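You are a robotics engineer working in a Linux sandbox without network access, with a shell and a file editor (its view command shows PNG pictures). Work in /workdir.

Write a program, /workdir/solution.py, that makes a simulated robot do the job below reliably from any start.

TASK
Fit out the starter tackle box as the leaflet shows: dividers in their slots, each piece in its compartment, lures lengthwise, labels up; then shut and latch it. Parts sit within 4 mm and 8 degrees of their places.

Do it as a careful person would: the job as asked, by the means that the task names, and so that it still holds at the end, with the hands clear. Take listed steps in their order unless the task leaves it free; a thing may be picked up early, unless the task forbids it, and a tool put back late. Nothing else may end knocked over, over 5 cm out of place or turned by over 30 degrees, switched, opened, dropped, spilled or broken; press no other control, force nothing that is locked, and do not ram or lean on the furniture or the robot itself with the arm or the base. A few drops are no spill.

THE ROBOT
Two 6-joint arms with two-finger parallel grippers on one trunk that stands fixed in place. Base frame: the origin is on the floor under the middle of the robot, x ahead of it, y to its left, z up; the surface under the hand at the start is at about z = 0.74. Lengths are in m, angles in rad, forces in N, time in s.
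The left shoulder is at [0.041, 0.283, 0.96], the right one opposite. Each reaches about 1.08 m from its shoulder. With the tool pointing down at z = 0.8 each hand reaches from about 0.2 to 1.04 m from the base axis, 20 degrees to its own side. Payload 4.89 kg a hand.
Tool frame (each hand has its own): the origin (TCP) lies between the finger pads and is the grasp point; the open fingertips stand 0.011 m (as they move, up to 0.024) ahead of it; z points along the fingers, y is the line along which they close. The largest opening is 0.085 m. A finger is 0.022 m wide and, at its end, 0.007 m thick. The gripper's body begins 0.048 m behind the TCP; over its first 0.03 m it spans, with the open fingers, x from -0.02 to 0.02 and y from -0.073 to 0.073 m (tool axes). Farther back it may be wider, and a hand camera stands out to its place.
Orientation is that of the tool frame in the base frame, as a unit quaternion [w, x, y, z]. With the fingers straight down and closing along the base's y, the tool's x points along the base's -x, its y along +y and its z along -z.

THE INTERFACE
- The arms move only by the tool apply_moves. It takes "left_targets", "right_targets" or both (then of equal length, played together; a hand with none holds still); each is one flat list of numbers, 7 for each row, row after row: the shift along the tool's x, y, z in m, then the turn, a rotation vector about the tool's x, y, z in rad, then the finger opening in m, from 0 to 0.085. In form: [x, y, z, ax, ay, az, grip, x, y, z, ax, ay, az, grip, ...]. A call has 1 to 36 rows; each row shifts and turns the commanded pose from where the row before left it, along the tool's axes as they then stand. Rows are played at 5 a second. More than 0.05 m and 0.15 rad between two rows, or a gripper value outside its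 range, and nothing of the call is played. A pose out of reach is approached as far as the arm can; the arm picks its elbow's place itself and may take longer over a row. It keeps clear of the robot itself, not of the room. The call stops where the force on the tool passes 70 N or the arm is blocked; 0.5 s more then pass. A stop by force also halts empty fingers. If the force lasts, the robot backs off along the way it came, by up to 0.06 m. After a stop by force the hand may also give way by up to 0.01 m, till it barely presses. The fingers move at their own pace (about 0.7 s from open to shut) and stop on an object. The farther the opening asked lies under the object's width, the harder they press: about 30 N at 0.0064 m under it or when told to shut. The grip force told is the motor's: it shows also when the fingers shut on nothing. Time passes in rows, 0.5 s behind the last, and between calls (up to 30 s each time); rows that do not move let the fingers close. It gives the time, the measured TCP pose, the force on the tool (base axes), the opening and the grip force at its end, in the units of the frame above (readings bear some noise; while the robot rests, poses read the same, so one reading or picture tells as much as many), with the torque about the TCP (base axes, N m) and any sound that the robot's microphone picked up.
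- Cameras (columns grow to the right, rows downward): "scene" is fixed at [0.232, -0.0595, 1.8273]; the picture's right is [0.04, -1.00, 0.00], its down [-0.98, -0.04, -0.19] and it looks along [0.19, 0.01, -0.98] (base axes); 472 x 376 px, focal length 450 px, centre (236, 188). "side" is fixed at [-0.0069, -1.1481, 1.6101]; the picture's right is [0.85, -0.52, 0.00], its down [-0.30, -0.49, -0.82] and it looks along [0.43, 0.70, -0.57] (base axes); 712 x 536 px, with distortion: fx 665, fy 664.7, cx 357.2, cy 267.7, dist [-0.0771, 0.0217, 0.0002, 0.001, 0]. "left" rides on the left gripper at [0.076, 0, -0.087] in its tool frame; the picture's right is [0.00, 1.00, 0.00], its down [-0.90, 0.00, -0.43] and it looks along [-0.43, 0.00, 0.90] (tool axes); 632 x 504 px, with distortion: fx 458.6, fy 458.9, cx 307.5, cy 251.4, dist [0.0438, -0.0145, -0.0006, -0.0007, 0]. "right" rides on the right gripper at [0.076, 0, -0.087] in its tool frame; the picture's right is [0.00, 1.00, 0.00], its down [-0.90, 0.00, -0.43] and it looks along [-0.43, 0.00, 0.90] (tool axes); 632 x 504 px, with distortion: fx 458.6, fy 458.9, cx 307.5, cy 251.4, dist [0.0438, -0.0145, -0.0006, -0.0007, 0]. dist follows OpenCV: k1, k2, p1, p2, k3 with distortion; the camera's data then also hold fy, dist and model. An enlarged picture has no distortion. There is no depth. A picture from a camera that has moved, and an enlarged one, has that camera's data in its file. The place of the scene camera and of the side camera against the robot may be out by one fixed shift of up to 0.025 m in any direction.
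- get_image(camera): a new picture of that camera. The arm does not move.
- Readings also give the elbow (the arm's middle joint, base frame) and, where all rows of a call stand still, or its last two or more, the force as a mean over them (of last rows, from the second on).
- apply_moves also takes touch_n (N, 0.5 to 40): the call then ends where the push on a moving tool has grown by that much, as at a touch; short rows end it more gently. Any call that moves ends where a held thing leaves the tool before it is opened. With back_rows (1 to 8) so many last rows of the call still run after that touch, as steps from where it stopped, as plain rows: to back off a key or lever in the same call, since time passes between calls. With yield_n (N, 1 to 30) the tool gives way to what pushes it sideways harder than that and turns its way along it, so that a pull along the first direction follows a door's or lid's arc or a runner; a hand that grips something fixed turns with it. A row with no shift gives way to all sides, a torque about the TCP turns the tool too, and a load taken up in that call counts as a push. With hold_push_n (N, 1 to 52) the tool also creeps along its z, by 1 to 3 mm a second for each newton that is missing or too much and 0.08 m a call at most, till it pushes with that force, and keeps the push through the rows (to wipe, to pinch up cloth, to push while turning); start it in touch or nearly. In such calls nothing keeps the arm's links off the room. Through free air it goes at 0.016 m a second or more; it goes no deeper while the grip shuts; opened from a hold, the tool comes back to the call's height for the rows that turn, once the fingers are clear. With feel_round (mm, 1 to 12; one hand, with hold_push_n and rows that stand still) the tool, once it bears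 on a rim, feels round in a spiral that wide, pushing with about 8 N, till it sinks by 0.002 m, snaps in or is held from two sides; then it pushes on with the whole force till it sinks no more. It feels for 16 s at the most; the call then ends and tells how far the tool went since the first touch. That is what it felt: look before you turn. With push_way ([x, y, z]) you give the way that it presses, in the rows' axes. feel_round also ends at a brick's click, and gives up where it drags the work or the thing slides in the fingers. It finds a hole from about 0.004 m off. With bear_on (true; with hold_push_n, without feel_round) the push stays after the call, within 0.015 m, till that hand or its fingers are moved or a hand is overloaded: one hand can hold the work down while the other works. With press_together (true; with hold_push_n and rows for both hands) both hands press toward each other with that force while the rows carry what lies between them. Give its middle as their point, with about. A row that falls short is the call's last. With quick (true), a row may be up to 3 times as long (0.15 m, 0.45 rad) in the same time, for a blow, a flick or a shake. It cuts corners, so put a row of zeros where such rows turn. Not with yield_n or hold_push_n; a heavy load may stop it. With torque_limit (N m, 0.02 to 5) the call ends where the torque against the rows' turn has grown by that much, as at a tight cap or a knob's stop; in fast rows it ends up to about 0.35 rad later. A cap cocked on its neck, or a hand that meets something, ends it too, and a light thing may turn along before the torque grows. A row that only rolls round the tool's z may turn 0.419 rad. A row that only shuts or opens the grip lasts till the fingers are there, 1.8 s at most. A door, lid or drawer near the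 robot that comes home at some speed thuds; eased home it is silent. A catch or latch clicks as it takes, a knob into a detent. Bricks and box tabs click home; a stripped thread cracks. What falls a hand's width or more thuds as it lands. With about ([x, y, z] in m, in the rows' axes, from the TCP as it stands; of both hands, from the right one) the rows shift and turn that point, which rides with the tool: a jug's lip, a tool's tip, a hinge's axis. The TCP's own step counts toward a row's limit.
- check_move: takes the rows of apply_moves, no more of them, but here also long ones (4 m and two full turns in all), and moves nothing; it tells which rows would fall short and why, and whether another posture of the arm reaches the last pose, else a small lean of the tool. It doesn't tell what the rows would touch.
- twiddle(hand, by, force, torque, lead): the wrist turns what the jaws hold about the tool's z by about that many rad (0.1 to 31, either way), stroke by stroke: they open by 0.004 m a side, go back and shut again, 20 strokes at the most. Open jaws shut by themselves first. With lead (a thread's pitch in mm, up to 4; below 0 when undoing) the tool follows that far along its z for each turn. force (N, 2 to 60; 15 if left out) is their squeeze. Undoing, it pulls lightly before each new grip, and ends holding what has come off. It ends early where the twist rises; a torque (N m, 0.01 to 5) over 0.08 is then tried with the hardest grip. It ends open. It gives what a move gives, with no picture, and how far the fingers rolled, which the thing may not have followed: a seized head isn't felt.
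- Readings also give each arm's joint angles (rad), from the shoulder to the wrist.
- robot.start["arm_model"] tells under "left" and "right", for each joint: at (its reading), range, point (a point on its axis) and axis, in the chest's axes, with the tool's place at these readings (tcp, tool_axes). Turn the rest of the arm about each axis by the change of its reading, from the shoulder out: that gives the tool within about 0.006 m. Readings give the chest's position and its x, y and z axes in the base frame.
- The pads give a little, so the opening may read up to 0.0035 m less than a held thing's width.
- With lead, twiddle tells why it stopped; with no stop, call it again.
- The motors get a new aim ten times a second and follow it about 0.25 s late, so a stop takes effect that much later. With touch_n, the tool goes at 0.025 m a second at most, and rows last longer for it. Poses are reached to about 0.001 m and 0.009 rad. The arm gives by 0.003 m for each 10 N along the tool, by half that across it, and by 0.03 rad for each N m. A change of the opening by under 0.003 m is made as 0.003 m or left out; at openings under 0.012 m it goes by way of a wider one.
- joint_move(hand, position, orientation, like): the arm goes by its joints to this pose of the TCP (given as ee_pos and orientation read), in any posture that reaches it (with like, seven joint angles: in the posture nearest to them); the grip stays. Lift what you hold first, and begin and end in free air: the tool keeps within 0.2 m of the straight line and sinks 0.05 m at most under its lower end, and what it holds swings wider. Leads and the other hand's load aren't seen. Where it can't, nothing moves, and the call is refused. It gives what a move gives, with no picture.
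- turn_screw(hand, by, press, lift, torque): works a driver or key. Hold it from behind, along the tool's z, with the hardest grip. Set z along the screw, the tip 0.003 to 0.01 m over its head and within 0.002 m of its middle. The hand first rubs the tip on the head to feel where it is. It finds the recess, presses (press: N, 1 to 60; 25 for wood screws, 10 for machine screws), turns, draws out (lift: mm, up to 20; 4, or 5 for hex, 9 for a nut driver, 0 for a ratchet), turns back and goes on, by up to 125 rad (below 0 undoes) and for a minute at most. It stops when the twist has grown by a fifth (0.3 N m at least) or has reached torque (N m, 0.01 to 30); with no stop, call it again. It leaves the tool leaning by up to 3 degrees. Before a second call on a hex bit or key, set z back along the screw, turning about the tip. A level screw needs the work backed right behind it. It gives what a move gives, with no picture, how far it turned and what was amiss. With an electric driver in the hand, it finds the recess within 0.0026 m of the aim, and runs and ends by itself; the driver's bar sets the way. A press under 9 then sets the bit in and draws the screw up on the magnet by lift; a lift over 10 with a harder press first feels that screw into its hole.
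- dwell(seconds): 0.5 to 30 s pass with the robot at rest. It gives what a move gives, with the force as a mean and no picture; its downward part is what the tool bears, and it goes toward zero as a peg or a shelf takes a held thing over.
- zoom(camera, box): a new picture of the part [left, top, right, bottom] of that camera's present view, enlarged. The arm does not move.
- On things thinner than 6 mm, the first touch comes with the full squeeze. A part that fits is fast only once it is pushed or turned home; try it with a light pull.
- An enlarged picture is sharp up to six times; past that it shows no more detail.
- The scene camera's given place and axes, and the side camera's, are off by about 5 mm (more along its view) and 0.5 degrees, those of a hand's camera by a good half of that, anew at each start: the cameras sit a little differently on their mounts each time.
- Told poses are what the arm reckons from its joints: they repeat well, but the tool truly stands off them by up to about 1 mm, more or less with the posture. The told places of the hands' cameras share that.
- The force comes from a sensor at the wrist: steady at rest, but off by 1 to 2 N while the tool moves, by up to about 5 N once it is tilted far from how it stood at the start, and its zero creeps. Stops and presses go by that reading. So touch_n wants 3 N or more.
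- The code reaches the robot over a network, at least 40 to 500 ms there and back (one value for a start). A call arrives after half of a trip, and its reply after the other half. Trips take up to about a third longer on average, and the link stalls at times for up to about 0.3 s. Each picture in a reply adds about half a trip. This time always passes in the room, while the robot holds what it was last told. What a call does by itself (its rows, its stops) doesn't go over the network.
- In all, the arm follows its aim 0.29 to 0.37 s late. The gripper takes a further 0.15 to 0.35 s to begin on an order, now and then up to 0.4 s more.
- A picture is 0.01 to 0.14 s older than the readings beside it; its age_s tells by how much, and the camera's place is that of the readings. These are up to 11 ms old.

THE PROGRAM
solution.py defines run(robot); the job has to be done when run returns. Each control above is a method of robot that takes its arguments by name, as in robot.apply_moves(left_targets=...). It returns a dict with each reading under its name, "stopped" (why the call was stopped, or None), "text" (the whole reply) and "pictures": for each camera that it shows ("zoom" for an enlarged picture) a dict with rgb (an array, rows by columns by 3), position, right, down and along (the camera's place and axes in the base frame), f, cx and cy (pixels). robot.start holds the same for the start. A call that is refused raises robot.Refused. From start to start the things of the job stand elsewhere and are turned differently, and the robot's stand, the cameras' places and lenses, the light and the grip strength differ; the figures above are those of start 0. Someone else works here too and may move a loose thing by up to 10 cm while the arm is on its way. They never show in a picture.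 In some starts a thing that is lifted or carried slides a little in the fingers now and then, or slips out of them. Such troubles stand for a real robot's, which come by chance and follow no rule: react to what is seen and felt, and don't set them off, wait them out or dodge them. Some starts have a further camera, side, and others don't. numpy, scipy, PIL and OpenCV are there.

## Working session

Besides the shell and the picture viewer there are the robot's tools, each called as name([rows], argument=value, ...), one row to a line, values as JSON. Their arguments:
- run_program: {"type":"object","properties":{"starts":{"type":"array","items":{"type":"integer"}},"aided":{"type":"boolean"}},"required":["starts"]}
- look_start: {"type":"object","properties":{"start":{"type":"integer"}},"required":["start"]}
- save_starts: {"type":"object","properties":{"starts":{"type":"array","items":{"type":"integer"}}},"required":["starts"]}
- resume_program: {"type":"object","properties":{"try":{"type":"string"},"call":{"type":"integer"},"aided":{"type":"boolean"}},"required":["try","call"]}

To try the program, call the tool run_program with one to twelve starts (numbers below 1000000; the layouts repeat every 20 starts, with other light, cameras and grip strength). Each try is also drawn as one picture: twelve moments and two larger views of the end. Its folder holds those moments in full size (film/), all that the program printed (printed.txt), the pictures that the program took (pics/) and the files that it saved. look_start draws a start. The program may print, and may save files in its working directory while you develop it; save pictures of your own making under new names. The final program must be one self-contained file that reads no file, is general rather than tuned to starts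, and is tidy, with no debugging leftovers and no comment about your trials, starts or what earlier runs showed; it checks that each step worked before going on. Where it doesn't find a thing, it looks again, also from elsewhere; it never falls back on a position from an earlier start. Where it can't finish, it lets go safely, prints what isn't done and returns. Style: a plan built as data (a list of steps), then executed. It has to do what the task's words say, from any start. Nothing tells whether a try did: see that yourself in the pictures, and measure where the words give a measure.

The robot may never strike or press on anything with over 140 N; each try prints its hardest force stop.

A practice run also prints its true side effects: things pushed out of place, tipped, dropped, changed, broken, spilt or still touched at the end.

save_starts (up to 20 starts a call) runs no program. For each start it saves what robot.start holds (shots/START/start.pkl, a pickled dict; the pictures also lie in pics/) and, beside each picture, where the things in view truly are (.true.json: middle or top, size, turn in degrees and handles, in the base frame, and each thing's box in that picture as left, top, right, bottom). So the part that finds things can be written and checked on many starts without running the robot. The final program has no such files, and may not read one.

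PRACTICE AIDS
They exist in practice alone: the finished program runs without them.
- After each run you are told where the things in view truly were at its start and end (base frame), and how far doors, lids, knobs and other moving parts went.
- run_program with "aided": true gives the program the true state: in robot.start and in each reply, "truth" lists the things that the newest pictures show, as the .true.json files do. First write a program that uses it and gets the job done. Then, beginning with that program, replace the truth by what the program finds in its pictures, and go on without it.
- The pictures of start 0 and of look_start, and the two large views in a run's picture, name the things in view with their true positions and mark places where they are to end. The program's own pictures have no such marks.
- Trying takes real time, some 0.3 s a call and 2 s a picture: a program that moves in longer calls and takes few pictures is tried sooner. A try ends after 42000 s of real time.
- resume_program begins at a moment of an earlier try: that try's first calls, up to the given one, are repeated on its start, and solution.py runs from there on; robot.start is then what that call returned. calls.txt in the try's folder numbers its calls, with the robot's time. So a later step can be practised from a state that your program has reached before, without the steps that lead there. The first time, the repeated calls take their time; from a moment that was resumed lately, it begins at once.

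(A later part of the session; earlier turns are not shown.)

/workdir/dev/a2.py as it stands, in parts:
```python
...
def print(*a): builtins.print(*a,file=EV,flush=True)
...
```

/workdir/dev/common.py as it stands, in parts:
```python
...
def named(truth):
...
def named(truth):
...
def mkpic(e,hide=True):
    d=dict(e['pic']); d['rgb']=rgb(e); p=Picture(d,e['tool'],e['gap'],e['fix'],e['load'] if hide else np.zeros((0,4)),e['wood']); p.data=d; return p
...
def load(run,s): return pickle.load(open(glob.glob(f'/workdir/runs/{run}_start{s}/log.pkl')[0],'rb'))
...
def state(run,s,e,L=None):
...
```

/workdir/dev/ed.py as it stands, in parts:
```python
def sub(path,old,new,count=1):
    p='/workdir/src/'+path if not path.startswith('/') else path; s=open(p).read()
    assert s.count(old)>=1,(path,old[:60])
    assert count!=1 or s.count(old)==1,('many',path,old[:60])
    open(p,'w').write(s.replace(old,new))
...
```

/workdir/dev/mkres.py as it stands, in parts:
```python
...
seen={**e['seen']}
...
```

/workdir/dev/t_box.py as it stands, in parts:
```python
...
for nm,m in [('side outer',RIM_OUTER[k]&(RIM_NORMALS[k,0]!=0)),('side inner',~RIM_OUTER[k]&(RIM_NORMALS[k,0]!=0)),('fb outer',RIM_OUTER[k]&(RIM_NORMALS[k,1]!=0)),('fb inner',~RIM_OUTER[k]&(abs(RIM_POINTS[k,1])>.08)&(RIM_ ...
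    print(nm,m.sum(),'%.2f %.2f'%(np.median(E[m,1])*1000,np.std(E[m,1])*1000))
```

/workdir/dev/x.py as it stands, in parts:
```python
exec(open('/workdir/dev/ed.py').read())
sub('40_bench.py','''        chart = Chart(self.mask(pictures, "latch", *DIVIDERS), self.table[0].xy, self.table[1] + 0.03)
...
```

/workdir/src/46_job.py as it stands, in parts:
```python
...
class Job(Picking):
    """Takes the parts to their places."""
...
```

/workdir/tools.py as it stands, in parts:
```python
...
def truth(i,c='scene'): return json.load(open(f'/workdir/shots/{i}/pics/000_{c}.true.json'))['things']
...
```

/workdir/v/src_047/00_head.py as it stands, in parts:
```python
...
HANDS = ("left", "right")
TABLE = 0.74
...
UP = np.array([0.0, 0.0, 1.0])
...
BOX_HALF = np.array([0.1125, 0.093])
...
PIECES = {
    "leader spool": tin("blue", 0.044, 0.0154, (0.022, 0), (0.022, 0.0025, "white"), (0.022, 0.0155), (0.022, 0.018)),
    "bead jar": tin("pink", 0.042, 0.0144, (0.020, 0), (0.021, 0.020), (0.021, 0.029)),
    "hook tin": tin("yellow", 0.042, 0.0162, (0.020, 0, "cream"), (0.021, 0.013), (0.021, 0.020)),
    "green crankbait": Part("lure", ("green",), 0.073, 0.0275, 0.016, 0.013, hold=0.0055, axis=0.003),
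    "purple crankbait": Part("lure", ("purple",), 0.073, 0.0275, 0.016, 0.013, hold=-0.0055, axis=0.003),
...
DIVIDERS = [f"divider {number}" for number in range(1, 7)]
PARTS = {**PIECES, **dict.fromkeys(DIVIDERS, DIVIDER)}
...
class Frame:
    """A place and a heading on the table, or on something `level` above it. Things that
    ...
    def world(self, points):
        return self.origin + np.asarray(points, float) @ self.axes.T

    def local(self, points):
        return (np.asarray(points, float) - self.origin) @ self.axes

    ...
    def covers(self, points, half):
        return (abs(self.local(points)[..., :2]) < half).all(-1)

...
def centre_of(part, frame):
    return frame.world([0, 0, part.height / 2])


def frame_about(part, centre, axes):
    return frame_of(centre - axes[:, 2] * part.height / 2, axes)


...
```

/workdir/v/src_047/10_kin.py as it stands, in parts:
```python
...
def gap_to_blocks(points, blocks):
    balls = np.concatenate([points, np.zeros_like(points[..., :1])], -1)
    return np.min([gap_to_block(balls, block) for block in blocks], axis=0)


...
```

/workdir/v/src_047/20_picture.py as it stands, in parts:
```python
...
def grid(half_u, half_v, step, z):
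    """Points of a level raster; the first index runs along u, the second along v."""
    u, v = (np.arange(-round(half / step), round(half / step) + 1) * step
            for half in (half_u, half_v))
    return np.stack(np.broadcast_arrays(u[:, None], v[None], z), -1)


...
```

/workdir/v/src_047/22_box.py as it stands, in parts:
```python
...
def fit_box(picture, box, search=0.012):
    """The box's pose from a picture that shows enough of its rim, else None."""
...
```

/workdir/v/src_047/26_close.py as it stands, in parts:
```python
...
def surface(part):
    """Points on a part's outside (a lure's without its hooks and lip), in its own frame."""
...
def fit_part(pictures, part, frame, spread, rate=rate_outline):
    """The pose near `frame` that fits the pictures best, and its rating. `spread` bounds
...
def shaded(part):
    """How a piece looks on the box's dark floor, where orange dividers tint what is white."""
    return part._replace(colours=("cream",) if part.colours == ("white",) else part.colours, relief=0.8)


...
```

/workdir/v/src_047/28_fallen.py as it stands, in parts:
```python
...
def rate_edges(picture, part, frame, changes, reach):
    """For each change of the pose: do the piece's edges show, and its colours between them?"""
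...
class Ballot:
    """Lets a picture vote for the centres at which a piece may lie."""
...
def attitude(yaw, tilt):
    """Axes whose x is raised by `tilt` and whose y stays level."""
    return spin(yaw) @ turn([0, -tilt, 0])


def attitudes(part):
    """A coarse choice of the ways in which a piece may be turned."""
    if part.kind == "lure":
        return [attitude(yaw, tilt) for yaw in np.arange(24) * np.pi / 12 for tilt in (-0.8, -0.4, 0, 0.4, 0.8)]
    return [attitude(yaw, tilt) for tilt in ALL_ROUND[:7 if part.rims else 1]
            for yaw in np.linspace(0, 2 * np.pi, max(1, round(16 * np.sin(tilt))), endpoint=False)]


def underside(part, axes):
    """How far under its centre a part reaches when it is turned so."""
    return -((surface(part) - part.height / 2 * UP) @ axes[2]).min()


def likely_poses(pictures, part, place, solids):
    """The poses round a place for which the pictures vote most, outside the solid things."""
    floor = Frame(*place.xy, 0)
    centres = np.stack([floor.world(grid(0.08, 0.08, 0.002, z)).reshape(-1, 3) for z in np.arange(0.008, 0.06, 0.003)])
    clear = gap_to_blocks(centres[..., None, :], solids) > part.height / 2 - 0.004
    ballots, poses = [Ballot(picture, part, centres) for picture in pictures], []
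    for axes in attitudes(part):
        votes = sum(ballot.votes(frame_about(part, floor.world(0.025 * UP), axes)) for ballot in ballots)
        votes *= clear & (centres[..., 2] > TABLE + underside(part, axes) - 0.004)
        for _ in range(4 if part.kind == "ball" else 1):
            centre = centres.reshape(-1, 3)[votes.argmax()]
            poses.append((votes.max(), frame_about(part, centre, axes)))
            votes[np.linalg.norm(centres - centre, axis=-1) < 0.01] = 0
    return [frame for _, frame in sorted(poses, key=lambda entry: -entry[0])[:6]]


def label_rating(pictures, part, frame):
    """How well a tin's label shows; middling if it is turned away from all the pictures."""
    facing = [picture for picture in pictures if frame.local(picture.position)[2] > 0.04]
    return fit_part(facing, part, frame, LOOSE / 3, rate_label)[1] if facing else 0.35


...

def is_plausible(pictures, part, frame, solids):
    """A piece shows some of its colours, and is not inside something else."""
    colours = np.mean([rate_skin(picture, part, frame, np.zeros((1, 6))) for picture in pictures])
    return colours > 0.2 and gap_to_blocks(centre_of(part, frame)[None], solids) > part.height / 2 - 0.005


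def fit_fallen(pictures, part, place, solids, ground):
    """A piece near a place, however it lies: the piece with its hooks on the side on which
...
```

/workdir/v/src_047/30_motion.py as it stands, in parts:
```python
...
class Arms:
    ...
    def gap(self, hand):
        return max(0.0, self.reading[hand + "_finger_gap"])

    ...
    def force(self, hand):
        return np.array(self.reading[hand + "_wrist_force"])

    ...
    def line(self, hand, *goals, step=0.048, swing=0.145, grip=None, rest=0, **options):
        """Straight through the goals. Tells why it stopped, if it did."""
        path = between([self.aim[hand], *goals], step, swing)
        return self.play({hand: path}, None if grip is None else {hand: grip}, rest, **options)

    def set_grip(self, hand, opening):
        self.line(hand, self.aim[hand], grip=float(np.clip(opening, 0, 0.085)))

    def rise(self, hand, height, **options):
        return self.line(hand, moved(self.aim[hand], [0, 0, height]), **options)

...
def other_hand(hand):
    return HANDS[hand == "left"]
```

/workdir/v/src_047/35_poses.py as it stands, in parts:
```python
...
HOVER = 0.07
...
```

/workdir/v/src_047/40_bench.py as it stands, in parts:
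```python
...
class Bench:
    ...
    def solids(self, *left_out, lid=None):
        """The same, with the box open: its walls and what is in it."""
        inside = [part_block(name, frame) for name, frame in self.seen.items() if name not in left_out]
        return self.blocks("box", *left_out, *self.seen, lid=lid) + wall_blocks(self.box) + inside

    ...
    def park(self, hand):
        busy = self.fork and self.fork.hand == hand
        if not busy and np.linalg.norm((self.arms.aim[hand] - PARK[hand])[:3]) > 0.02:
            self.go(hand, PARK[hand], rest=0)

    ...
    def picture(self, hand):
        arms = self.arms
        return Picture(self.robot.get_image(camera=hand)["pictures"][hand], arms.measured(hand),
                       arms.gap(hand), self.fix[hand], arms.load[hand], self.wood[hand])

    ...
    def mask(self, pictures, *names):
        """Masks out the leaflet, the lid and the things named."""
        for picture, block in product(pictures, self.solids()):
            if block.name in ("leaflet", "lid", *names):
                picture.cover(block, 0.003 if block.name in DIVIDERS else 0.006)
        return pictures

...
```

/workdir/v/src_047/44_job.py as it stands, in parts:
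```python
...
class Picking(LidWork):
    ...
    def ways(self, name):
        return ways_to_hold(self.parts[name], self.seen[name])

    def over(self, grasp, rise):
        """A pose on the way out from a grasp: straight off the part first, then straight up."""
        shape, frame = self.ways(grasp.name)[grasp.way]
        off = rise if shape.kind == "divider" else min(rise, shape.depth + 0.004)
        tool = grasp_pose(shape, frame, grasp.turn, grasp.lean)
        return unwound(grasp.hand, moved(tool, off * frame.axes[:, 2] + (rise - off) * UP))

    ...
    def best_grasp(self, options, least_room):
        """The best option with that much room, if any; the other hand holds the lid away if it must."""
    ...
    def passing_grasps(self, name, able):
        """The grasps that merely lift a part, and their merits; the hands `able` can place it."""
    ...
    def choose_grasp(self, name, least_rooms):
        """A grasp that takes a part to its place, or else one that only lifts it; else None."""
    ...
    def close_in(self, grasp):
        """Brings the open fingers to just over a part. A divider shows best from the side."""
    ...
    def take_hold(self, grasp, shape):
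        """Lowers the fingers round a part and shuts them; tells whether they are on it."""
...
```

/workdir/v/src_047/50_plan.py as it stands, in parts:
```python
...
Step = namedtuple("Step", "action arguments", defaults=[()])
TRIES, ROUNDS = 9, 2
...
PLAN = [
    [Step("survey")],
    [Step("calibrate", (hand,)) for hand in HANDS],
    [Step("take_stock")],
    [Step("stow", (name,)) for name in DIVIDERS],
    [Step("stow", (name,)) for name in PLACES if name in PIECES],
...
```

```bash
cd /workdir && cat dev/t_fallen.py; cat dev/ed.py; ls runs | sed 's/_start.*//' | uniq -c | tail -22; grep -h "ALLERR\|MISS all" runs/04[3-7]*/events.txt | cut -c1-150 | head -50
```

```text
exec(open('/workdir/dev/drops.py').read())
rng=np.random.default_rng(1); runs=sys.argv[1].split(','); mode=sys.argv[2]; half=int(sys.argv[3]); ims=[]
cv2.setNumThreads(1)
_fp=fit_part
def fit_part(*a):
    r=_fp(*a)
    if a[-1] is rate_edges and len(RAT)<6: RAT.append((r[1],np.mean([rate_skin(p,a[1],r[0],np.zeros((1,6))) for p in a[0]]),1e3*(gap_to_blocks(centre_of(a[1],r[0])[None],S)-a[1].height/2)))
    return r
for k,(run,s,n,E,t,L) in enumerate(drops(runs)):
    if k%2!=half or (len(sys.argv)>4 and PIECES[n].kind not in sys.argv[4]): continue
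    job=state(run,s,E[0],L); job.seen.pop(n,None); P=job.mask([mkpic(e) for e in E]); c=np.array(t['centre']); t0=time.time(); RAT=[]
    for p in P: p.hides=job.hidden
    S=job.solids("leaflet","lid","latch")
    place=Frame(*c[:2]+rng.uniform(-.04,.04,2),0)
    if mode=='absent':
        n=[x for x in list(PIECES)[(k*4+1)%9:]+list(PIECES) if x!=n and np.linalg.norm(named(E[0]['truth']).get(x,{'centre':[9,9]})['centre'][:2]-place.xy)>.13][0]
    part,f=fit_fallen(P,PIECES[n],place,S,job.ground)
    print(s,n[:6],t['tilt'],np.array(max(RAT)),'-' if f is None else '%.0f'%np.linalg.norm((centre_of(part,f)-c)*1e3),flush=True,end=' | ')
print()
def sub(path,old,new,count=1):
    p='/workdir/src/'+path if not path.startswith('/') else path; s=open(p).read()
    assert s.count(old)>=1,(path,old[:60])
    assert count!=1 or s.count(old)==1,('many',path,old[:60])
    open(p,'w').write(s.replace(old,new))
def cut(path,start,end,new):
    p='/workdir/src/'+path if not path.startswith('/') else path; s=open(p).read()
    a=s.index(start); b=s.index(end,a+1) if end else len(s)
    open(p,'w').write(s[:a]+new+s[b:])
      1 026
      1 027
      1 028
      6 029
     10 030
     10 031
      6 032
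      8 033
      1 034
      1 035
      8 036
      1 037
      9 038
      1 039
      1 040
      6 041
      7 042
      8 043
      1 044
      1 045
      1 046
      4 047
  837 ALLERR divider 2 [-0.6 -1.2  5.4] tilt 3 true 0 box [54.5 60.1 26.4] divider
  874 ALLERR divider 2 [-1.  -2.3  5.7] tilt 3 true 0 box [54.9 58.9 26.7] divider
  1462 MISS all popper at [  0.4 101.3   0. ] true [(array([65.1, -0.7, 14. ]), 55)]
  1507 MISS all popper at [-55.9  -0.    4. ] true [(array([64.2, -0.7, 14. ]), 55)]
  2065 ALLERR green crankbait [2.3 4.3 1.2] tilt 6 true 131 box [71.8 10.8 16.2] lure
  2496 MISS all bobber at [ -4.5 189.7   0. ] true [(array([-13.8,   0.9,  19. ]), 90)]
  2762 ALLERR popper [ 0.5 -0.5  6. ] tilt 10 true 36 box [ 65.4 -13.   19. ] lure
  2898 MISS all popper at [ 73.  -19.7   4. ] true [(array([ 65.7, -12.2,  13. ]), 43)]
  2941 MISS all popper at [-48.5  -6.3   4. ] true [(array([ 65.8, -12.6,  13. ]), 43)]
  2986 MISS all popper at [61.3 -6.9  4. ] true [(array([ 65.6, -12.4,  13. ]), 43)]
  3041 MISS all popper at [ 73.9 -19.7   4. ] true [(array([ 65.3, -12.2,  13. ]), 43)]
  3118 MISS all popper at [ 73.7 -20.1   4. ] true [(array([ 65.1, -12.6,  13. ]), 43)]
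  3183 MISS all popper at [ 52.1 -20.    4. ] true [(array([ 65.1, -12.6,  13. ]), 43)]
  3234 MISS all popper at [-127.3  336.2    0. ] true [(array([ 65.1, -12.6,  13. ]), 43)]
  3281 MISS all popper at [ 39.2 -39.1   4. ] true [(array([ 64.8, -12.5,  13. ]), 43)]
  3324 MISS all popper at [ 72.3 -20.3   4. ] true [(array([ 65. , -12.7,  13. ]), 43)]
  3377 MISS all popper at [-54.7  -0.4   4. ] true [(array([ 65.1, -12.8,  13. ]), 43)]
  3421 MISS all popper at [54.9  0.   4. ] true [(array([ 64.7, -12.5,  13. ]), 43)]
  3479 MISS all popper at [ 73.4 -19.9   4. ] true [(array([ 64.8, -12.4,  13. ]), 43)]
  3523 MISS all popper at [18.7 -2.7  4. ] true [(array([ 65. , -12.7,  13. ]), 43)]
  3596 MISS all popper at [ 69.3 -19.3   4. ] true [(array([ 64.9, -12.6,  13. ]), 43)]
  3656 MISS all popper at [ 51.8 -20.    4. ] true [(array([ 64.8, -12.6,  13. ]), 43)]
  3709 MISS all popper at [-125.3  337.8    0. ] true [(array([ 64.8, -12.6,  13. ]), 43)]
  3759 MISS all popper at [ 72.1 -20.2   4. ] true [(array([ 64.8, -12.7,  13. ]), 43)]
  3809 MISS all popper at [-55.   -0.2   4. ] true [(array([ 64.8, -12.7,  13. ]), 43)]
  3856 MISS all popper at [55.1  0.1  4. ] true [(array([ 64.9, -12.5,  13. ]), 43)]
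  3912 MISS all popper at [ 73.5 -20.    4. ] true [(array([ 64.9, -12.5,  13. ]), 43)]
  3962 MISS all popper at [18.7 -2.4  4. ] true [(array([ 65. , -12.4,  13. ]), 43)]
  4036 MISS all popper at [ 73.5 -20.1   4. ] true [(array([ 64.9, -12.6,  13. ]), 43)]
  4100 MISS all popper at [ 51.9 -20.1   4. ] true [(array([ 65. , -12.6,  13. ]), 43)]
  4154 MISS all popper at [-125.   337.9    0. ] true [(array([ 65. , -12.6,  13. ]), 43)]
  4203 MISS all popper at [ 71.9 -20.2   4. ] true [(array([ 64.6, -12.7,  13. ]), 43)]
  4257 MISS all popper at [-55.   -0.2   4. ] true [(array([ 64.9, -12.7,  13. ]), 43)]
  4303 MISS all popper at [54.9  0.2  4. ] true [(array([ 64.9, -12.4,  13. ]), 43)]
  4360 MISS all popper at [ 73.8 -19.9   4. ] true [(array([ 65.2, -12.4,  13. ]), 43)]
  4403 MISS all popper at [18.5 -2.8  4. ] true [(array([ 64.8, -12.8,  13. ]), 43)]
  4477 MISS all popper at [ 69.4 -19.4   4. ] true [(array([ 65. , -12.8,  13. ]), 43)]
  4546 MISS all popper at [ 54.3 -18.6   4. ] true [(array([ 64.9, -12.8,  13. ]), 43)]
  4587 MISS all popper at [-102.6  341.8    0. ] true [(array([ 64.9, -12.8,  13. ]), 43)]
  4632 MISS all popper at [ 35.1 -38.4   4. ] true [(array([ 64.8, -12.6,  13. ]), 43)]
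  4674 MISS all popper at [ 72.  -20.3   4. ] true [(array([ 64.7, -12.8,  13. ]), 43)]
  4725 MISS all popper at [-54.9  -0.5   4. ] true [(array([ 64.9, -13. ,  13. ]), 43)]
  4773 MISS all popper at [55.1 -0.   4. ] true [(array([ 64.9, -12.6,  13. ]), 43)]
  4824 MISS all popper at [ 69.4 -19.2   4. ] true [(array([ 65. , -12.6,  13. ]), 43)]
  4866 MISS all popper at [14.5 -1.6  4. ] true [(array([ 65. , -12.4,  13. ]), 43)]
  4933 MISS all popper at [ 73.4 -20.1   4. ] true [(array([ 64.8, -12.6,  13. ]), 43)]
  4993 MISS all popper at [ 51.9 -20.2   4. ] true [(array([ 64.9, -12.7,  13. ]), 43)]
  5044 MISS all popper at [-125.1  337.7    0. ] true [(array([ 64.9, -12.7,  13. ]), 43)]
  5091 MISS all popper at [ 72.  -20.1   4. ] true [(array([ 64.7, -12.6,  13. ]), 43)]
  5142 MISS all popper at [-55.2  -0.1   4. ] true [(array([ 64.7, -12.8,  13. ]), 43)]
```

```bash
cd /workdir && cat dev/drops.py; cat > dev/t_tins.py <<'E'
exec(open('/workdir/dev/common.py').read())
cv2.setNumThreads(1)
import os
def groups():
    for d in sorted(glob.glob('/workdir/runs/0[34]*_start*/log.pkl')):
        run,s=d.split('/')[-2].split('_start')
        if int(run)<33: continue
        try: L=load(run,s)
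        except Exception: continue
        i=0; last={}
        while i<len(L)-3:
            E=L[i:i+4]; n=E[0]['part']
            if all(e['name']=='examine_all_round' and e['part']==n for e in E) and n in PIECES and PIECES[n].kind=='tin':
                t=named(E[-1]['truth']).get(n); i+=4
                if t is None or not E[0].get('rack'): continue
                job=state(run,s,E[-1],L); c=np.array(t['centre'])
                if np.linalg.norm(np.mean([e['tool'][:2] for e in E],0)-c[:2])>.06: continue
                if n in last and np.linalg.norm(last[n][0]-c)<.002 and last[n][1]>=2: continue
                last[n]=(c,last[n][1]+1 if n in last and np.linalg.norm(last[n][0]-c)<.002 else 1)
                yield run,s,n,E,t,job
            else: i+=1
half=int(sys.argv[1])
for k,(run,s,n,E,t,job) in enumerate(groups()):
    if k%2!=half: continue
    c=np.array(t['centre'])
    if not job.box.covers(c,BOX_HALF+.03): continue
    job.seen.pop(n,None); P=job.mask([mkpic(e) for e in E])
    for p in P: p.hides=job.hidden
    place=Frame(*np.mean([e['tool'][:2] for e in E],0),0)
    part,f=fit_fallen(P,PIECES[n],place,job.solids("leaflet","lid","latch"),job.ground)
    r='-' if f is None else '%.0f mm tilt %.0f'%(np.linalg.norm((centre_of(part,f)-c)*1e3),np.degrees(np.arccos(np.clip(f.axes[2,2],-1,1))))
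    bad=f is None or np.linalg.norm((centre_of(part,f)-c)*1e3)>4 or abs(np.degrees(np.arccos(np.clip(f.axes[2,2],-1,1)))-t['tilt'])>20
    print(run,s,'%.0f'%E[0]['time'],n,'true tilt',t['tilt'],job.box.local(c)*1e3,r,'BAD'*int(bad),flush=True)
E
(OMP_NUM_THREADS=1 timeout 560 python dev/t_tins.py 0 > /tmp/a0 2>&1 &  OMP_NUM_THREADS=1 timeout 560 python dev/t_tins.py 1 > /tmp/a1 2>&1; wait); cat /tmp/a0 /tmp/a1 | sort
```

```text
exec(open('/workdir/dev/common.py').read())
def drops(runs=('029',),names=None):
    for run in runs:
        for s in starts(run):
            L=load(run,s); D=[e for e in L if e['name']=='_dataset']
            for k in range(0,len(D),4):
                E=D[k:k+4]; n=E[0]['part']
                if len(E)==4 and all(e['part']==n for e in E) and (names is None or n in names):
                    T=[named(e['truth']) for e in E]; t=next((x[n] for x in T[::-1] if n in x),None)
                    if n.endswith('crankbait'):
                        c=E[0]['pic']['position']+E[0]['pic']['along']*.24
                        C=[x for e in E[::-1] for x in e['truth'] if x['name']=='crankbait']; t=min(C,key=lambda x:np.linalg.norm(np.cross(x['centre']-E[0]['pic']['position'],E[0]['pic']['along'])))
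                    if t: yield run,s,n,E,t,L
def crop(e,c,r=60,z=2,draw=None):
    p=mkpic(e); im=rgb(e); u,v=p.project(np.array(c)); M=np.array([[z,0,z*(r-u)],[0,z,z*(r-v)]],float)
    out=cv2.warpAffine(im,M,(int(2*r*z),int(2*r*z)),flags=cv2.INTER_CUBIC)
    if draw is not None:
        for q in p.project(draw(p)): cv2.circle(out,tuple(int(round(x)) for x in M@[*q,1]),1,(0,255,0),-1)
    return out
044 314 579 split shot tin true tilt 180 [83.41 67.07 14.  ] 1 mm tilt 180 
044 314 644 split shot tin true tilt 180 [83.72 61.29 14.  ] 2 mm tilt 180 
044 314 705 split shot tin true tilt 180 [85.94 61.83 14.  ] 1 mm tilt 180 
044 314 765 split shot tin true tilt 180 [85.69 61.66 14.  ] 0 mm tilt 180 
045 314 575 split shot tin true tilt 180 [83.71 67.17 14.  ] 1 mm tilt 180 
045 314 640 split shot tin true tilt 180 [86.16 60.79 14.  ] 1 mm tilt 180 
045 314 701 split shot tin true tilt 180 [85.82 60.66 14.  ] 1 mm tilt 180 
045 314 959 split shot tin true tilt 180 [73.5  61.95 14.  ] 0 mm tilt 180 
046 314 1460 bead jar true tilt 0 [ 85.44 -59.65  18.  ] 1 mm tilt 0 
046 314 1521 bead jar true tilt 0 [ 85.49 -60.24  18.  ] 1 mm tilt 0 
046 314 1707 bead jar true tilt 0 [ 77.3  -59.87  18.  ] 1 mm tilt 0 
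046 314 1761 bead jar true tilt 0 [ 77.47 -59.69  18.  ] 1 mm tilt 0 
046 314 574 split shot tin true tilt 180 [83.51 67.29 14.  ] 1 mm tilt 180 
046 314 640 split shot tin true tilt 180 [86.23 58.55 14.  ] 1 mm tilt 180 
046 314 704 split shot tin true tilt 180 [86.06 62.77 14.  ] 1 mm tilt 180 
046 314 770 split shot tin true tilt 180 [85.48 62.48 14.  ] 1 mm tilt 180 
046 314 947 split shot tin true tilt 180 [74.32 60.64 14.  ] 1 mm tilt 180 
047 262 1024 bead jar true tilt 90 [-86.18   7.33  25.  ] 1 mm tilt 90 
047 262 394 leader spool true tilt 0 [  6.44 -57.43  13.  ] 1 mm tilt 0 
047 262 467 leader spool true tilt 0 [ 17.89 -60.85  13.  ] 1 mm tilt 0 
047 262 529 leader spool true tilt 0 [ 17.97 -60.74  13.  ] 1 mm tilt 0 
047 262 709 leader spool true tilt 0 [ -1.79 -62.57  13.  ] 1 mm tilt 0 
047 262 909 split shot tin true tilt 0 [137.48   5.44  10.  ] 1 mm tilt 0 
047 265 1018 leader spool true tilt 180 [-70.42  61.4   13.  ] 0 mm tilt 180 
047 265 1284 split shot tin true tilt 0 [-31.56  -7.23  14.  ] 1 mm tilt 0 
047 265 1354 split shot tin true tilt 0 [-16.15  -0.58  14.  ] 1 mm tilt 18 
047 265 1416 split shot tin true tilt 0 [-16.01   0.62  14.  ] 2 mm tilt 17 
047 265 703 leader spool true tilt 180 [-77.67  64.14  13.  ] 1 mm tilt 180 
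047 265 769 leader spool true tilt 180 [-86.49  62.52  13.  ] 0 mm tilt 180 
047 265 835 leader spool true tilt 180 [-86.32  62.72  13.  ] 1 mm tilt 180 
```

```bash
cd /workdir; pgrep -af "t_tins" ; cat > /tmp/q.py <<'E'
exec(open('/workdir/dev/common.py').read())
L=load('047',274)
for idx in ((90,94),(95,99),(100,104)):
    E=L[idx[0]:idx[1]]; job=state('047',274,E[-1],L); n='bead jar'; t=named(E[-1]['truth'])[n]; c=np.array(t['centre'])
    job.seen.pop(n,None); P=job.mask([mkpic(e) for e in E])
    for p in P: p.hides=job.hidden
    S=job.solids("leaflet","lid","latch"); body=shaded(PIECES[n]); place=Frame(*np.mean([e['tool'][:2] for e in E],0),0)
    print(idx,'true',job.box.local(c)*1e3)
    for st in likely_poses(P,body,place,S):
        f,r=fit_part(P,body,st,[.005]*3+[.3]*3,rate_edges)
        print('  ',job.box.local(centre_of(body,f))*1e3,'z',job.box.axes.T@f.axes[:,2],'%.2f'%r,is_plausible(P,body,f,S),'label %.2f'%label_rating(P,body,f))
E
OMP_NUM_THREADS=1 timeout 300 python /tmp/q.py
```

```text
(90, 94) true [-94.82  -4.58  25.  ]
   [-97.71  -6.28  18.61] z [0.19 0.18 0.97] 0.47 True label -0.07
   [-96.19  -6.55  21.28] z [-0.22 -0.19 -0.96] 0.43 True label 0.35
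   [-98.57  -8.26  33.33] z [ 0.02  0.32 -0.95] 0.38 True label 0.35
   [-96.78  -4.82  21.94] z [0.45 0.02 0.89] 0.45 True label -0.06
   [-98.23  -6.46  22.4 ] z [0.49 0.22 0.84] 0.44 True label -0.07
   [-95.29  -6.01  36.28] z [ 0.16 -0.27  0.95] 0.36 True label -0.10
(95, 99) true [-94.98  -4.08  25.  ]
   [-94.76  -4.45  21.46] z [-0.3  -0.01 -0.95] 0.41 True label 0.35
   [-94.78  -6.29  21.63] z [ 0.09 -0.15 -0.98] 0.43 True label 0.35
   [-92.17  -6.41  17.38] z [-0.18  0.16  0.97] 0.45 True label -0.09
   [-96.63  -5.65  20.74] z [0.28 0.19 0.94] 0.41 True label -0.09
   [-92.58  -7.1   28.53] z [-0.05 -0.54 -0.84] 0.39 True label 0.35
   [-96.53  -6.39  22.25] z [-0.42 -0.13 -0.9 ] 0.41 True label 0.35
(100, 104) true [238.99  98.55  21.  ]
   [238.01  95.61  21.56] z [ 0.16  0.19 -0.97] 0.31 True label 0.35
   [239.18  95.29  17.47] z [-0.14 -0.7   0.7 ] 0.30 True label -0.06
   [240.36  96.39  24.76] z [-0.93 -0.35  0.14] 0.41 True label -0.05
   [237.79  91.68  27.89] z [ 0.95  0.27 -0.14] 0.33 True label 0.03
   [239.59  95.19  21.91] z [-0.45  0.61 -0.65] 0.27 True label 0.35
   [242.18  98.42  17.16] z [-0.24 -0.25  0.94] 0.31 True label -0.04
```

```bash
cd /workdir && cat > /tmp/e.py <<'E'
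exec(open('/workdir/dev/ed.py').read())
sub('28_fallen.py','''def likely_poses(pictures, part, place, solids):''','''def cuts_box(part, frame, solids):
    """Whether a tin would reach into a wall of the box or through a divider."""
    walls = [block for block in solids if block.name in ("wall", *DIVIDERS)]
    centre = centre_of(part, frame)
    core = centre + (frame.world(surface(part)) - centre) * np.linspace(0.1, 0.8, 10)[:, None, None]
    return bool(part.rims) and gap_to_blocks(core.reshape(-1, 3), walls) < 0


def likely_poses(pictures, part, place, solids):''')
sub('28_fallen.py','''    return [frame for _, frame in sorted(poses, key=lambda entry: -entry[0])[:6]]''','''    poses.sort(key=lambda entry: -entry[0])
    return [frame for _, frame in poses if not cuts_box(part, frame, solids)][:6]''')
sub('28_fallen.py','''    return colours > 0.2 and gap_to_blocks(centre_of(part, frame)[None], solids) > part.height / 2 - 0.005''','''    clear = gap_to_blocks(centre_of(part, frame)[None], solids) > part.height / 2 - 0.005
    return colours > 0.2 and clear and not cuts_box(part, frame, solids)''')
E
python /tmp/e.py; OMP_NUM_THREADS=1 timeout 300 python /tmp/q.py
```

```text
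(90, 94) true [-94.82  -4.58  25.  ]
   [-90.31  -3.34  47.52] z [ 0.1   0.92 -0.37] 0.33 True label 0.35
   [-94.73  -6.42  31.29] z [ 0.06 -0.81 -0.58] 0.38 False label 0.35
   [-89.73  -5.39  44.24] z [ 0.04 -0.96  0.28] 0.33 True label -0.08
   [-86.91  -8.2   35.44] z [ 0.18 -0.98 -0.01] 0.39 True label -0.01
   [-91.81 -15.86  27.14] z [ 0.02 -0.99  0.1 ] 0.39 False label -0.01
   [-86.99  -3.14  46.39] z [ 0.19  0.93 -0.31] 0.35 True label 0.35
(95, 99) true [-94.98  -4.08  25.  ]
   [-94.76  -4.45  21.46] z [-0.3  -0.01 -0.95] 0.41 False label 0.35
   [-96.63  -5.65  20.74] z [0.28 0.19 0.94] 0.41 False label -0.09
   [-90.8   -6.29  19.55] z [-0.34  0.24  0.91] 0.44 False label -0.09
   [-94.02  -4.26  25.36] z [-1.   -0.07  0.  ] 0.63 True label 0.01
   [-96.09  -5.57  28.49] z [-0.17 -0.24  0.96] 0.40 False label -0.10
   [-87.52  -6.92  53.56] z [ 0.01  0.9  -0.44] 0.38 True label 0.35
(100, 104) true [238.99  98.55  21.  ]
   [238.01  95.61  21.56] z [ 0.16  0.19 -0.97] 0.31 True label 0.35
   [239.18  95.29  17.47] z [-0.14 -0.7   0.7 ] 0.30 True label -0.06
   [240.36  96.39  24.76] z [-0.93 -0.35  0.14] 0.41 True label -0.05
   [237.79  91.68  27.89] z [ 0.95  0.27 -0.14] 0.33 True label 0.03
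   [239.59  95.19  21.91] z [-0.45  0.61 -0.65] 0.27 True label 0.35
   [242.18  98.42  17.16] z [-0.24 -0.25  0.94] 0.31 True label -0.04
```

```bash
cd /workdir && cat > /tmp/q2.py <<'E'
exec(open('/workdir/dev/common.py').read())
L=load('047',274)
for idx in ((90,94),(95,99),(100,104)):
    E=L[idx[0]:idx[1]]; job=state('047',274,E[-1],L); n='bead jar'; t=named(E[-1]['truth'])[n]; c=np.array(t['centre'])
    job.seen.pop(n,None); pictures=job.mask([mkpic(e) for e in E])
    for p in pictures: p.hides=job.hidden
    solids=job.solids("leaflet","lid","latch"); part=shaded(PIECES[n]); place=Frame(*np.mean([e['tool'][:2] for e in E],0),0)
    print(idx,'true',job.box.local(c)*1e3); t0=time.time()
    floor = Frame(*place.xy, 0)
    centres = np.stack([floor.world(grid(0.08, 0.08, 0.002, z)).reshape(-1, 3) for z in np.arange(0.008, 0.06, 0.003)])
    clear = gap_to_blocks(centres[..., None, :], solids) > part.height / 2 - 0.004
    ballots, poses = [Ballot(picture, part, centres) for picture in pictures], []
    for axes in attitudes(part):
        votes = sum(ballot.votes(frame_about(part, floor.world(0.025 * UP), axes)) for ballot in ballots)
        votes *= clear & (centres[..., 2] > TABLE + underside(part, axes) - 0.004)
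        centre = centres.reshape(-1, 3)[votes.argmax()]
        poses.append((votes.max(), frame_about(part, centre, axes)))
    t1=time.time()
    ch=np.random.default_rng(0).uniform(-1,1,(150,6))*([.003]*3+[.2]*3)
    R=[np.mean([rate_edges(p,part,f,ch,.002) for p in pictures],0).max() for v,f in poses]; print('%.1f %.1f s'%(t1-t0,time.time()-t1))
    order=np.argsort([-v for v,f in poses]).tolist()
    for k in np.argsort(R)[::-1][:6]:
        v,f=poses[k]; print('  rank',order.index(k),'%.2f %.2f'%(v,R[k]),job.box.local(centre_of(part,f))*1e3,'z',job.box.axes.T@f.axes[:,2],cuts_box(part,f,solids))
    print('  side:'); 
    for k in [k for k in order if abs(poses[k][1].axes[2,2])<.1][:5]:
        v,f=poses[k]; print('  rank',order.index(k),'%.2f %.2f'%(v,R[k]),job.box.local(centre_of(part,f))*1e3,'z',job.box.axes.T@f.axes[:,2],cuts_box(part,f,solids))
E
OMP_NUM_THREADS=1 timeout 300 python /tmp/q2.py
```

```text
(90, 94) true [-94.82  -4.58  25.  ]
11.6 4.5 s
  rank 26 1.27 0.51 [-95.66  -7.15  26.  ] z [ 0.98 -0.17  0.  ] True
  rank 0 1.58 0.51 [-94.14  -4.76  20.  ] z [0. 0. 1.] True
  rank 7 1.48 0.50 [-91.32  -8.24  20.  ] z [-0.42  0.27  0.87] True
  rank 19 1.35 0.50 [-96.52  -3.24  26.  ] z [0.98 0.22 0.  ] True
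  rank 20 1.34 0.49 [-95.23  -9.1   29.  ] z [-0.98  0.17  0.  ] True
  rank 18 1.36 0.48 [-95.43   1.1   23.  ] z [-0.98 -0.22  0.  ] True
  side:
  rank 18 1.36 0.48 [-95.43   1.1   23.  ] z [-0.98 -0.22  0.  ] True
  rank 19 1.35 0.50 [-96.52  -3.24  26.  ] z [0.98 0.22 0.  ] True
  rank 20 1.34 0.49 [-95.23  -9.1   29.  ] z [-0.98  0.17  0.  ] True
  rank 26 1.27 0.51 [-95.66  -7.15  26.  ] z [ 0.98 -0.17  0.  ] True
  rank 32 1.22 0.31 [-88.94  -9.76  41.  ] z [ 0.22 -0.98  0.  ] False
(95, 99) true [-94.98  -4.08  25.  ]
10.6 4.7 s
  rank 26 1.28 0.55 [-95.32  -7.4   26.  ] z [ 0.98 -0.18  0.  ] True
  rank 23 1.30 0.55 [-94.19  -3.07  23.  ] z [-0.98 -0.21  0.  ] False
  rank 2 1.54 0.49 [-91.41  -6.57  20.  ] z [-0.42  0.27  0.87] True
  rank 13 1.41 0.47 [-92.24  -2.65  32.  ] z [-0.98  0.18  0.  ] False
  rank 3 1.53 0.47 [-91.82  -4.61  23.  ] z [0. 0. 1.] False
  rank 0 1.57 0.47 [-91.82  -4.61  23.  ] z [-0. -0. -1.] False
  side:
  rank 13 1.41 0.47 [-92.24  -2.65  32.  ] z [-0.98  0.18  0.  ] False
  rank 23 1.30 0.55 [-94.19  -3.07  23.  ] z [-0.98 -0.21  0.  ] False
  rank 26 1.28 0.55 [-95.32  -7.4   26.  ] z [ 0.98 -0.18  0.  ] True
  rank 33 1.17 0.28 [-88.2  -12.02  32.  ] z [ 0.21 -0.98  0.  ] False
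  rank 35 1.16 0.32 [-87.79 -13.98  26.  ] z [-0.18 -0.98  0.  ] False
(100, 104) true [238.99  98.55  21.  ]
11.0 4.1 s
  rank 2 0.76 0.33 [242.63  91.14  23.  ] z [-0.85 -0.18  0.5 ] False
  rank 40 0.65 0.31 [240.67  90.73  29.  ] z [0.82 0.57 0.  ] False
  rank 6 0.74 0.31 [238.72  90.31  20.  ] z [ 0.42 -0.27 -0.87] False
  rank 20 0.71 0.30 [246.54  91.97  23.  ] z [ 0.84 -0.21 -0.5 ] False
  rank 17 0.71 0.30 [244.59  91.56  23.  ] z [-0.84  0.21  0.5 ] False
  rank 8 0.74 0.29 [248.5   92.39  26.  ] z [ 0.85  0.18 -0.5 ] False
  side:
  rank 3 0.75 0.29 [240.67  90.73  32.  ] z [0.98 0.21 0.  ] False
  rank 7 0.74 0.22 [236.76  89.9   29.  ] z [-0.57  0.82  0.  ] False
  rank 15 0.72 0.25 [242.63  91.14  29.  ] z [-0.84  0.54  0.  ] False
  rank 18 0.71 0.23 [240.67  90.73  41.  ] z [-0.98 -0.21  0.  ] False
  rank 23 0.69 0.26 [236.76  89.9   26.  ] z [-0.21  0.98  0.  ] False
```

```bash
cd /workdir && cat > /tmp/e.py <<'E'
exec(open('/workdir/dev/ed.py').read())
sub('28_fallen.py','''    poses.sort(key=lambda entry: -entry[0])
    return [frame for _, frame in poses if not cuts_box(part, frame, solids)][:6]''','''    frames = [frame for _, frame in sorted(poses, key=lambda entry: -entry[0])]
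    best_of_tilt = {tuple(np.round(frame.axes[2], 2)): frame for frame in reversed(frames)}
    return list(dict.fromkeys([*frames[:5], *best_of_tilt.values()]))''')
sub('28_fallen.py','''"""The poses round a place for which the pictures vote most, outside the solid things."""''','''"""The poses round a place, outside the solid things, for which the pictures vote most:
    of all, and of each tilt."""''')
s=open('/workdir/src/28_fallen.py').read()
a=s.index('def cuts_box'); b=s.index('def likely_poses'); f=s[a:b]; s=s[:a]+s[b:]
s=s.replace('def is_plausible',f+'def is_plausible'); open('/workdir/src/28_fallen.py','w').write(s)
E
python /tmp/e.py; cat >> /tmp/q.py <<'E'
    part,f=fit_fallen(P,PIECES[n],place,S,job.ground); print(' =>',job.box.local(centre_of(body,f))*1e3,'z',job.box.axes.T@f.axes[:,2])
E
OMP_NUM_THREADS=1 timeout 500 python /tmp/q.py
```

```text
(90, 94) true [-94.82  -4.58  25.  ]
   [-97.71  -6.28  18.61] z [0.19 0.18 0.97] 0.47 False label -0.07
   [-96.19  -6.55  21.28] z [-0.22 -0.19 -0.96] 0.43 False label 0.35
   [-98.57  -8.26  33.33] z [ 0.02  0.32 -0.95] 0.38 False label 0.35
   [-96.78  -4.82  21.94] z [0.45 0.02 0.89] 0.45 False label -0.06
   [-98.23  -6.46  22.4 ] z [0.49 0.22 0.84] 0.44 False label -0.07
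   [-94.35  -5.14  24.15] z [-1.   -0.05  0.02] 0.62 True label -0.00
   [-89.73  -5.39  44.24] z [ 0.04 -0.96  0.28] 0.33 True label -0.08
   [-90.31  -3.34  47.52] z [ 0.1   0.92 -0.37] 0.33 True label 0.35
 => [-95.74  -4.46  25.  ] z [1.   0.03 0.  ]
(95, 99) true [-94.98  -4.08  25.  ]
   [-94.76  -4.45  21.46] z [-0.3  -0.01 -0.95] 0.41 False label 0.35
   [-94.78  -6.29  21.63] z [ 0.09 -0.15 -0.98] 0.43 False label 0.35
   [-92.17  -6.41  17.38] z [-0.18  0.16  0.97] 0.45 False label -0.09
   [-96.63  -5.65  20.74] z [0.28 0.19 0.94] 0.41 False label -0.09
   [-92.58  -7.1   28.53] z [-0.05 -0.54 -0.84] 0.39 False label 0.35
   [-94.02  -4.26  25.36] z [-1.   -0.07  0.  ] 0.63 True label 0.01
   [-83.95  -7.65  39.38] z [-0.14 -0.94  0.31] 0.35 True label -0.08
   [-99.59  -3.55  22.5 ] z [-0.96  0.02 -0.29] 0.42 False label 0.35
 => [-94.02  -4.26  25.  ] z [-1.   -0.07  0.  ]
(100, 104) true [238.99  98.55  21.  ]
   [238.01  95.61  21.56] z [ 0.16  0.19 -0.97] 0.31 True label 0.35
   [239.18  95.29  17.47] z [-0.14 -0.7   0.7 ] 0.30 True label -0.06
   [240.36  96.39  24.76] z [-0.93 -0.35  0.14] 0.41 True label -0.05
   [237.79  91.68  27.89] z [ 0.95  0.27 -0.14] 0.33 True label 0.03
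   [239.59  95.19  21.91] z [-0.45  0.61 -0.65] 0.27 True label 0.35
   [242.98  97.78  19.79] z [ 0.77  0.52 -0.37] 0.33 True label 0.35
   [241.65  98.08  18.22] z [ 0.25  0.02 -0.97] 0.36 True label 0.35
   [242.18  98.42  17.16] z [-0.24 -0.25  0.94] 0.31 True label -0.04
 => [239.01  98.19  21.  ] z [0.99 0.12 0.  ]
```

```bash
cd /workdir && cat > /tmp/rig.py <<'E'
def weigh(a,h):
    a.line(h,a.aim[h],rest=2); return a.force(h)
def probe(self,grasp,what):
    a=self.arms; h=grasp.hand; self.park(other_hand(h)); self.close_in(grasp); shape,_=self.ways(grasp.name)[grasp.way]
    f0=weigh(a,h); op=a.grip[h]; held=self.take_hold(grasp,shape); down=a.aim[h].copy(); out=[weigh(a,h)-f0]
    for k in range(4):
        a.rise(h,.005); out.append(weigh(a,h)-f0)
    self.picture(h); b=self.truth.get('box')
    builtins.print(what,held,'gap %.1f'%(a.gap(h)*1e3),'fz',np.round(np.array(out)[:,2],2).tolist(),'box tilt',b and b['tilt'])
    a.line(h,down,step=.004); a.set_grip(h,op); a.line(h,self.over(grasp,HOVER),step=.012)
def rig(self):
    n='bead jar'; self.fallen.add(n); self.last_seen[n]=self.place(n)
    c=self.box.world([-.0947,-.006,.0233]); self.seen[n]=frame_about(PARTS[n],c,self.box.axes@attitude(1.0,np.radians(169)))
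    g=self.choose_grasp(n,(.004,.0005)); probe(self,g,'wall')
    for n in ('sinker','hook tin','popper'):
        g=self.choose_grasp(n,(.004,.0005))
        if g and not g.fork: probe(self,g,n)
    for n in ('divider 5','divider 4'):
        self.seen[n]=self.place(n); g=self.best_grasp(self.passing_grasps(n,set(HANDS)),.0005)
        if g and not g.fork: probe(self,g,n)
Job.rig=rig
PLAN[:]=[[Step('rig')]]; TRIES=1; ROUNDS=1
E
OMP_NUM_THREADS=1 python dev/mkres.py 047 274 "stow bead jar" /tmp/rig.py
```

```text
047_start274 call 373
```

resume_program(try="047_start274", call=415, aided=true)

```text
start 274: the program ran to its end; ended at 1214 s after 69 calls; force stops 0; side effects: none; picture: runs/048_start274/film.png
truly, at the start (base frame, m): starter tackle box middle [0.554, -0.03, 0.76], turned -13.0 degrees; divider middle [0.611, 0.336, 0.762], turned -75.0 degrees; divider middle [0.62, 0.304, 0.762], turned -75.0 degrees; divider middle [0.629, 0.271, 0.762], turned -75.0 degrees; divider middle [0.638, 0.238, 0.762], turned -75.0 degrees; divider middle [0.646, 0.205, 0.762], turned -75.0 degrees; divider middle [0.655, 0.172, 0.762], turned -75.0 degrees; leader spool middle [0.44, 0.144, 0.749], turned 33.0 degrees; popper middle [0.485, -0.296, 0.749], turned 61.0 degrees; split shot tin middle [0.537, 0.477, 0.75], turned 57.0 degrees; bead jar middle [0.428, 0.351, 0.754], turned 40.0 degrees; bobber middle [0.555, -0.31, 0.756], turned -76.0 degrees; crankbait middle [0.749, -0.253, 0.748], turned -81.0 degrees; crankbait middle [0.457, -0.444, 0.748], turned -141.0 degrees; cannonball sinker middle [0.398, -0.208, 0.753], turned -40.0 degrees; hook tin middle [0.513, 0.292, 0.75], turned 41.0 degrees
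truly, at the end (base frame, m): starter tackle box middle [0.555, -0.04, 0.76], turned -15.0 degrees; divider middle [0.517, 0.033, 0.761], turned -15.0 degrees; divider middle [0.624, 0.005, 0.761], turned -15.0 degrees; divider middle [0.502, -0.026, 0.761], turned -15.0 degrees; divider middle [0.573, -0.044, 0.761], turned -15.0 degrees; divider middle [0.523, -0.094, 0.761], turned -15.0 degrees; divider middle [0.593, -0.113, 0.761], turned -15.0 degrees; leader spool middle [0.491, 0.04, 0.753], turned -50.0 degrees; popper middle [0.475, -0.243, 0.749], turned 62.0 degrees; split shot tin middle [0.652, -0.003, 0.754], turned -53.0 degrees; bead jar middle [0.462, -0.022, 0.765], turned -105.0 degrees; bobber middle [0.555, -0.31, 0.756], turned -76.0 degrees; crankbait middle [0.749, -0.253, 0.748], turned -81.0 degrees; crankbait middle [0.457, -0.444, 0.748], turned -141.0 degrees; cannonball sinker middle [0.397, -0.208, 0.753], turned -38.0 degrees; hook tin middle [0.513, 0.292, 0.75], turned 41.0 degrees
wall True gap 32.0 fz [0.5, -3.0, -2.8, -2.5, -3.3] box tilt 5
sinker True gap 24.8 fz [-0.6, -2.1, -2.3, -2.1, -2.2] box tilt 0
hook tin True gap 41.3 fz [0.3, -0.9, -0.9, -0.7, -0.3] box tilt 0
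```

```bash
cd /workdir && cat runs/048_start274/events.txt | tail -5; grep -c "BOX False" runs/04[1-3]*/events.txt runs/03[68]*/events.txt 2>/dev/null | tr '\n' ' ' | sed 's/runs\///g; s/\/events.txt//g'; echo; sed -n 1,139p src/22_box.py | grep -n "def fit_box" -A32; cat > /tmp/q.py <<'E'
exec(open('/workdir/dev/common.py').read())
L=load('048',274)
for e in L:
    if e['name']=='probe':
        p=mkpic(e); b=Frame(*e['box']); f=fit_box(p,b,.005); print(e['tool'],f and b.local(f.origin)*1e3)
E
OMP_NUM_THREADS=1 python /tmp/q.py
```

```text
1088 > rig
  1209 MISS popper 1
rig: the popper is no longer where it was
Not done: rig
036_start240:9 036_start244:1 036_start246:1 036_start247:2 036_start248:2 036_start249:2 036_start250:0 036_start251:1 038_start250:1 038_start252:3 038_start253:1 038_start254:2 038_start255:2 038_start256:13 038_start257:1 038_start258:4 038_start259:1 
93:def fit_box(picture, box, search=0.012):
94-    """The box's pose from a picture that shows enough of its rim, else None."""
95-    for reach in (search, 0.003):
96-        trace = trace_rim(picture, box, reach)
97-        if len(trace[0]) < 20:
98-            return None
99-        fit = least_squares(lambda p: rim_errors(picture, trace, box.shifted(*p)) * trace[2] / 3e-4,
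100-                            np.zeros(3), loss="cauchy", x_scale=[1e-3, 1e-3, 1e-2])
101-        box = box.shifted(*fit.x)
102-    good = trace[0][abs(rim_errors(picture, trace, box)) < 0.0006]
103-    across, along = (abs(RIM_NORMALS[good, :2]) > 0).sum(0)
104-    enough = across >= 5 and along >= 16 and len(good) > 0.6 * len(trace[0])
105-    return box if enough and shows_outline(picture, box) else None
106-
107-
108-def calibrate(pictures, box):
109-    """One camera's correction and the box's pose, from views of the box all round.
110-    Also gives the share of the edges that agree with them."""
111-    fix = np.zeros(6)
112-    spread = np.r_[0.004, 0.004, 0.006, [0.007] * 3]
113-    for search, scales in ((0.016, np.arange(0.94, 1.061, 0.005)), (0.006, (0.99, 0.995, 1, 1.005, 1.01)),
114-                           (0.003, (1.0,))):
115-        traces = [trace_rim(picture, box, search, scales) for picture in pictures]
116-        views = [(p, trace) for p, trace in zip(pictures, traces) if len(trace[0]) >= 20]
117-        if len(views) < 3:
118-            return fix, box, 0.0
119-
120-        def errors(values):
121-            for picture in pictures:
122-                picture.correct(values[:6])
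123-            return np.concatenate([rim_errors(picture, trace, box.shifted(*values[6:]))
124-                                   for picture, trace in views])
125-
[ 0.46 -0.01  0.81 -0.13  0.13  1.31] None
[ 0.4  -0.21  0.79 -0.   -0.01  0.01] None
[ 0.51  0.29  0.8  -0.    0.    0.53] None
```

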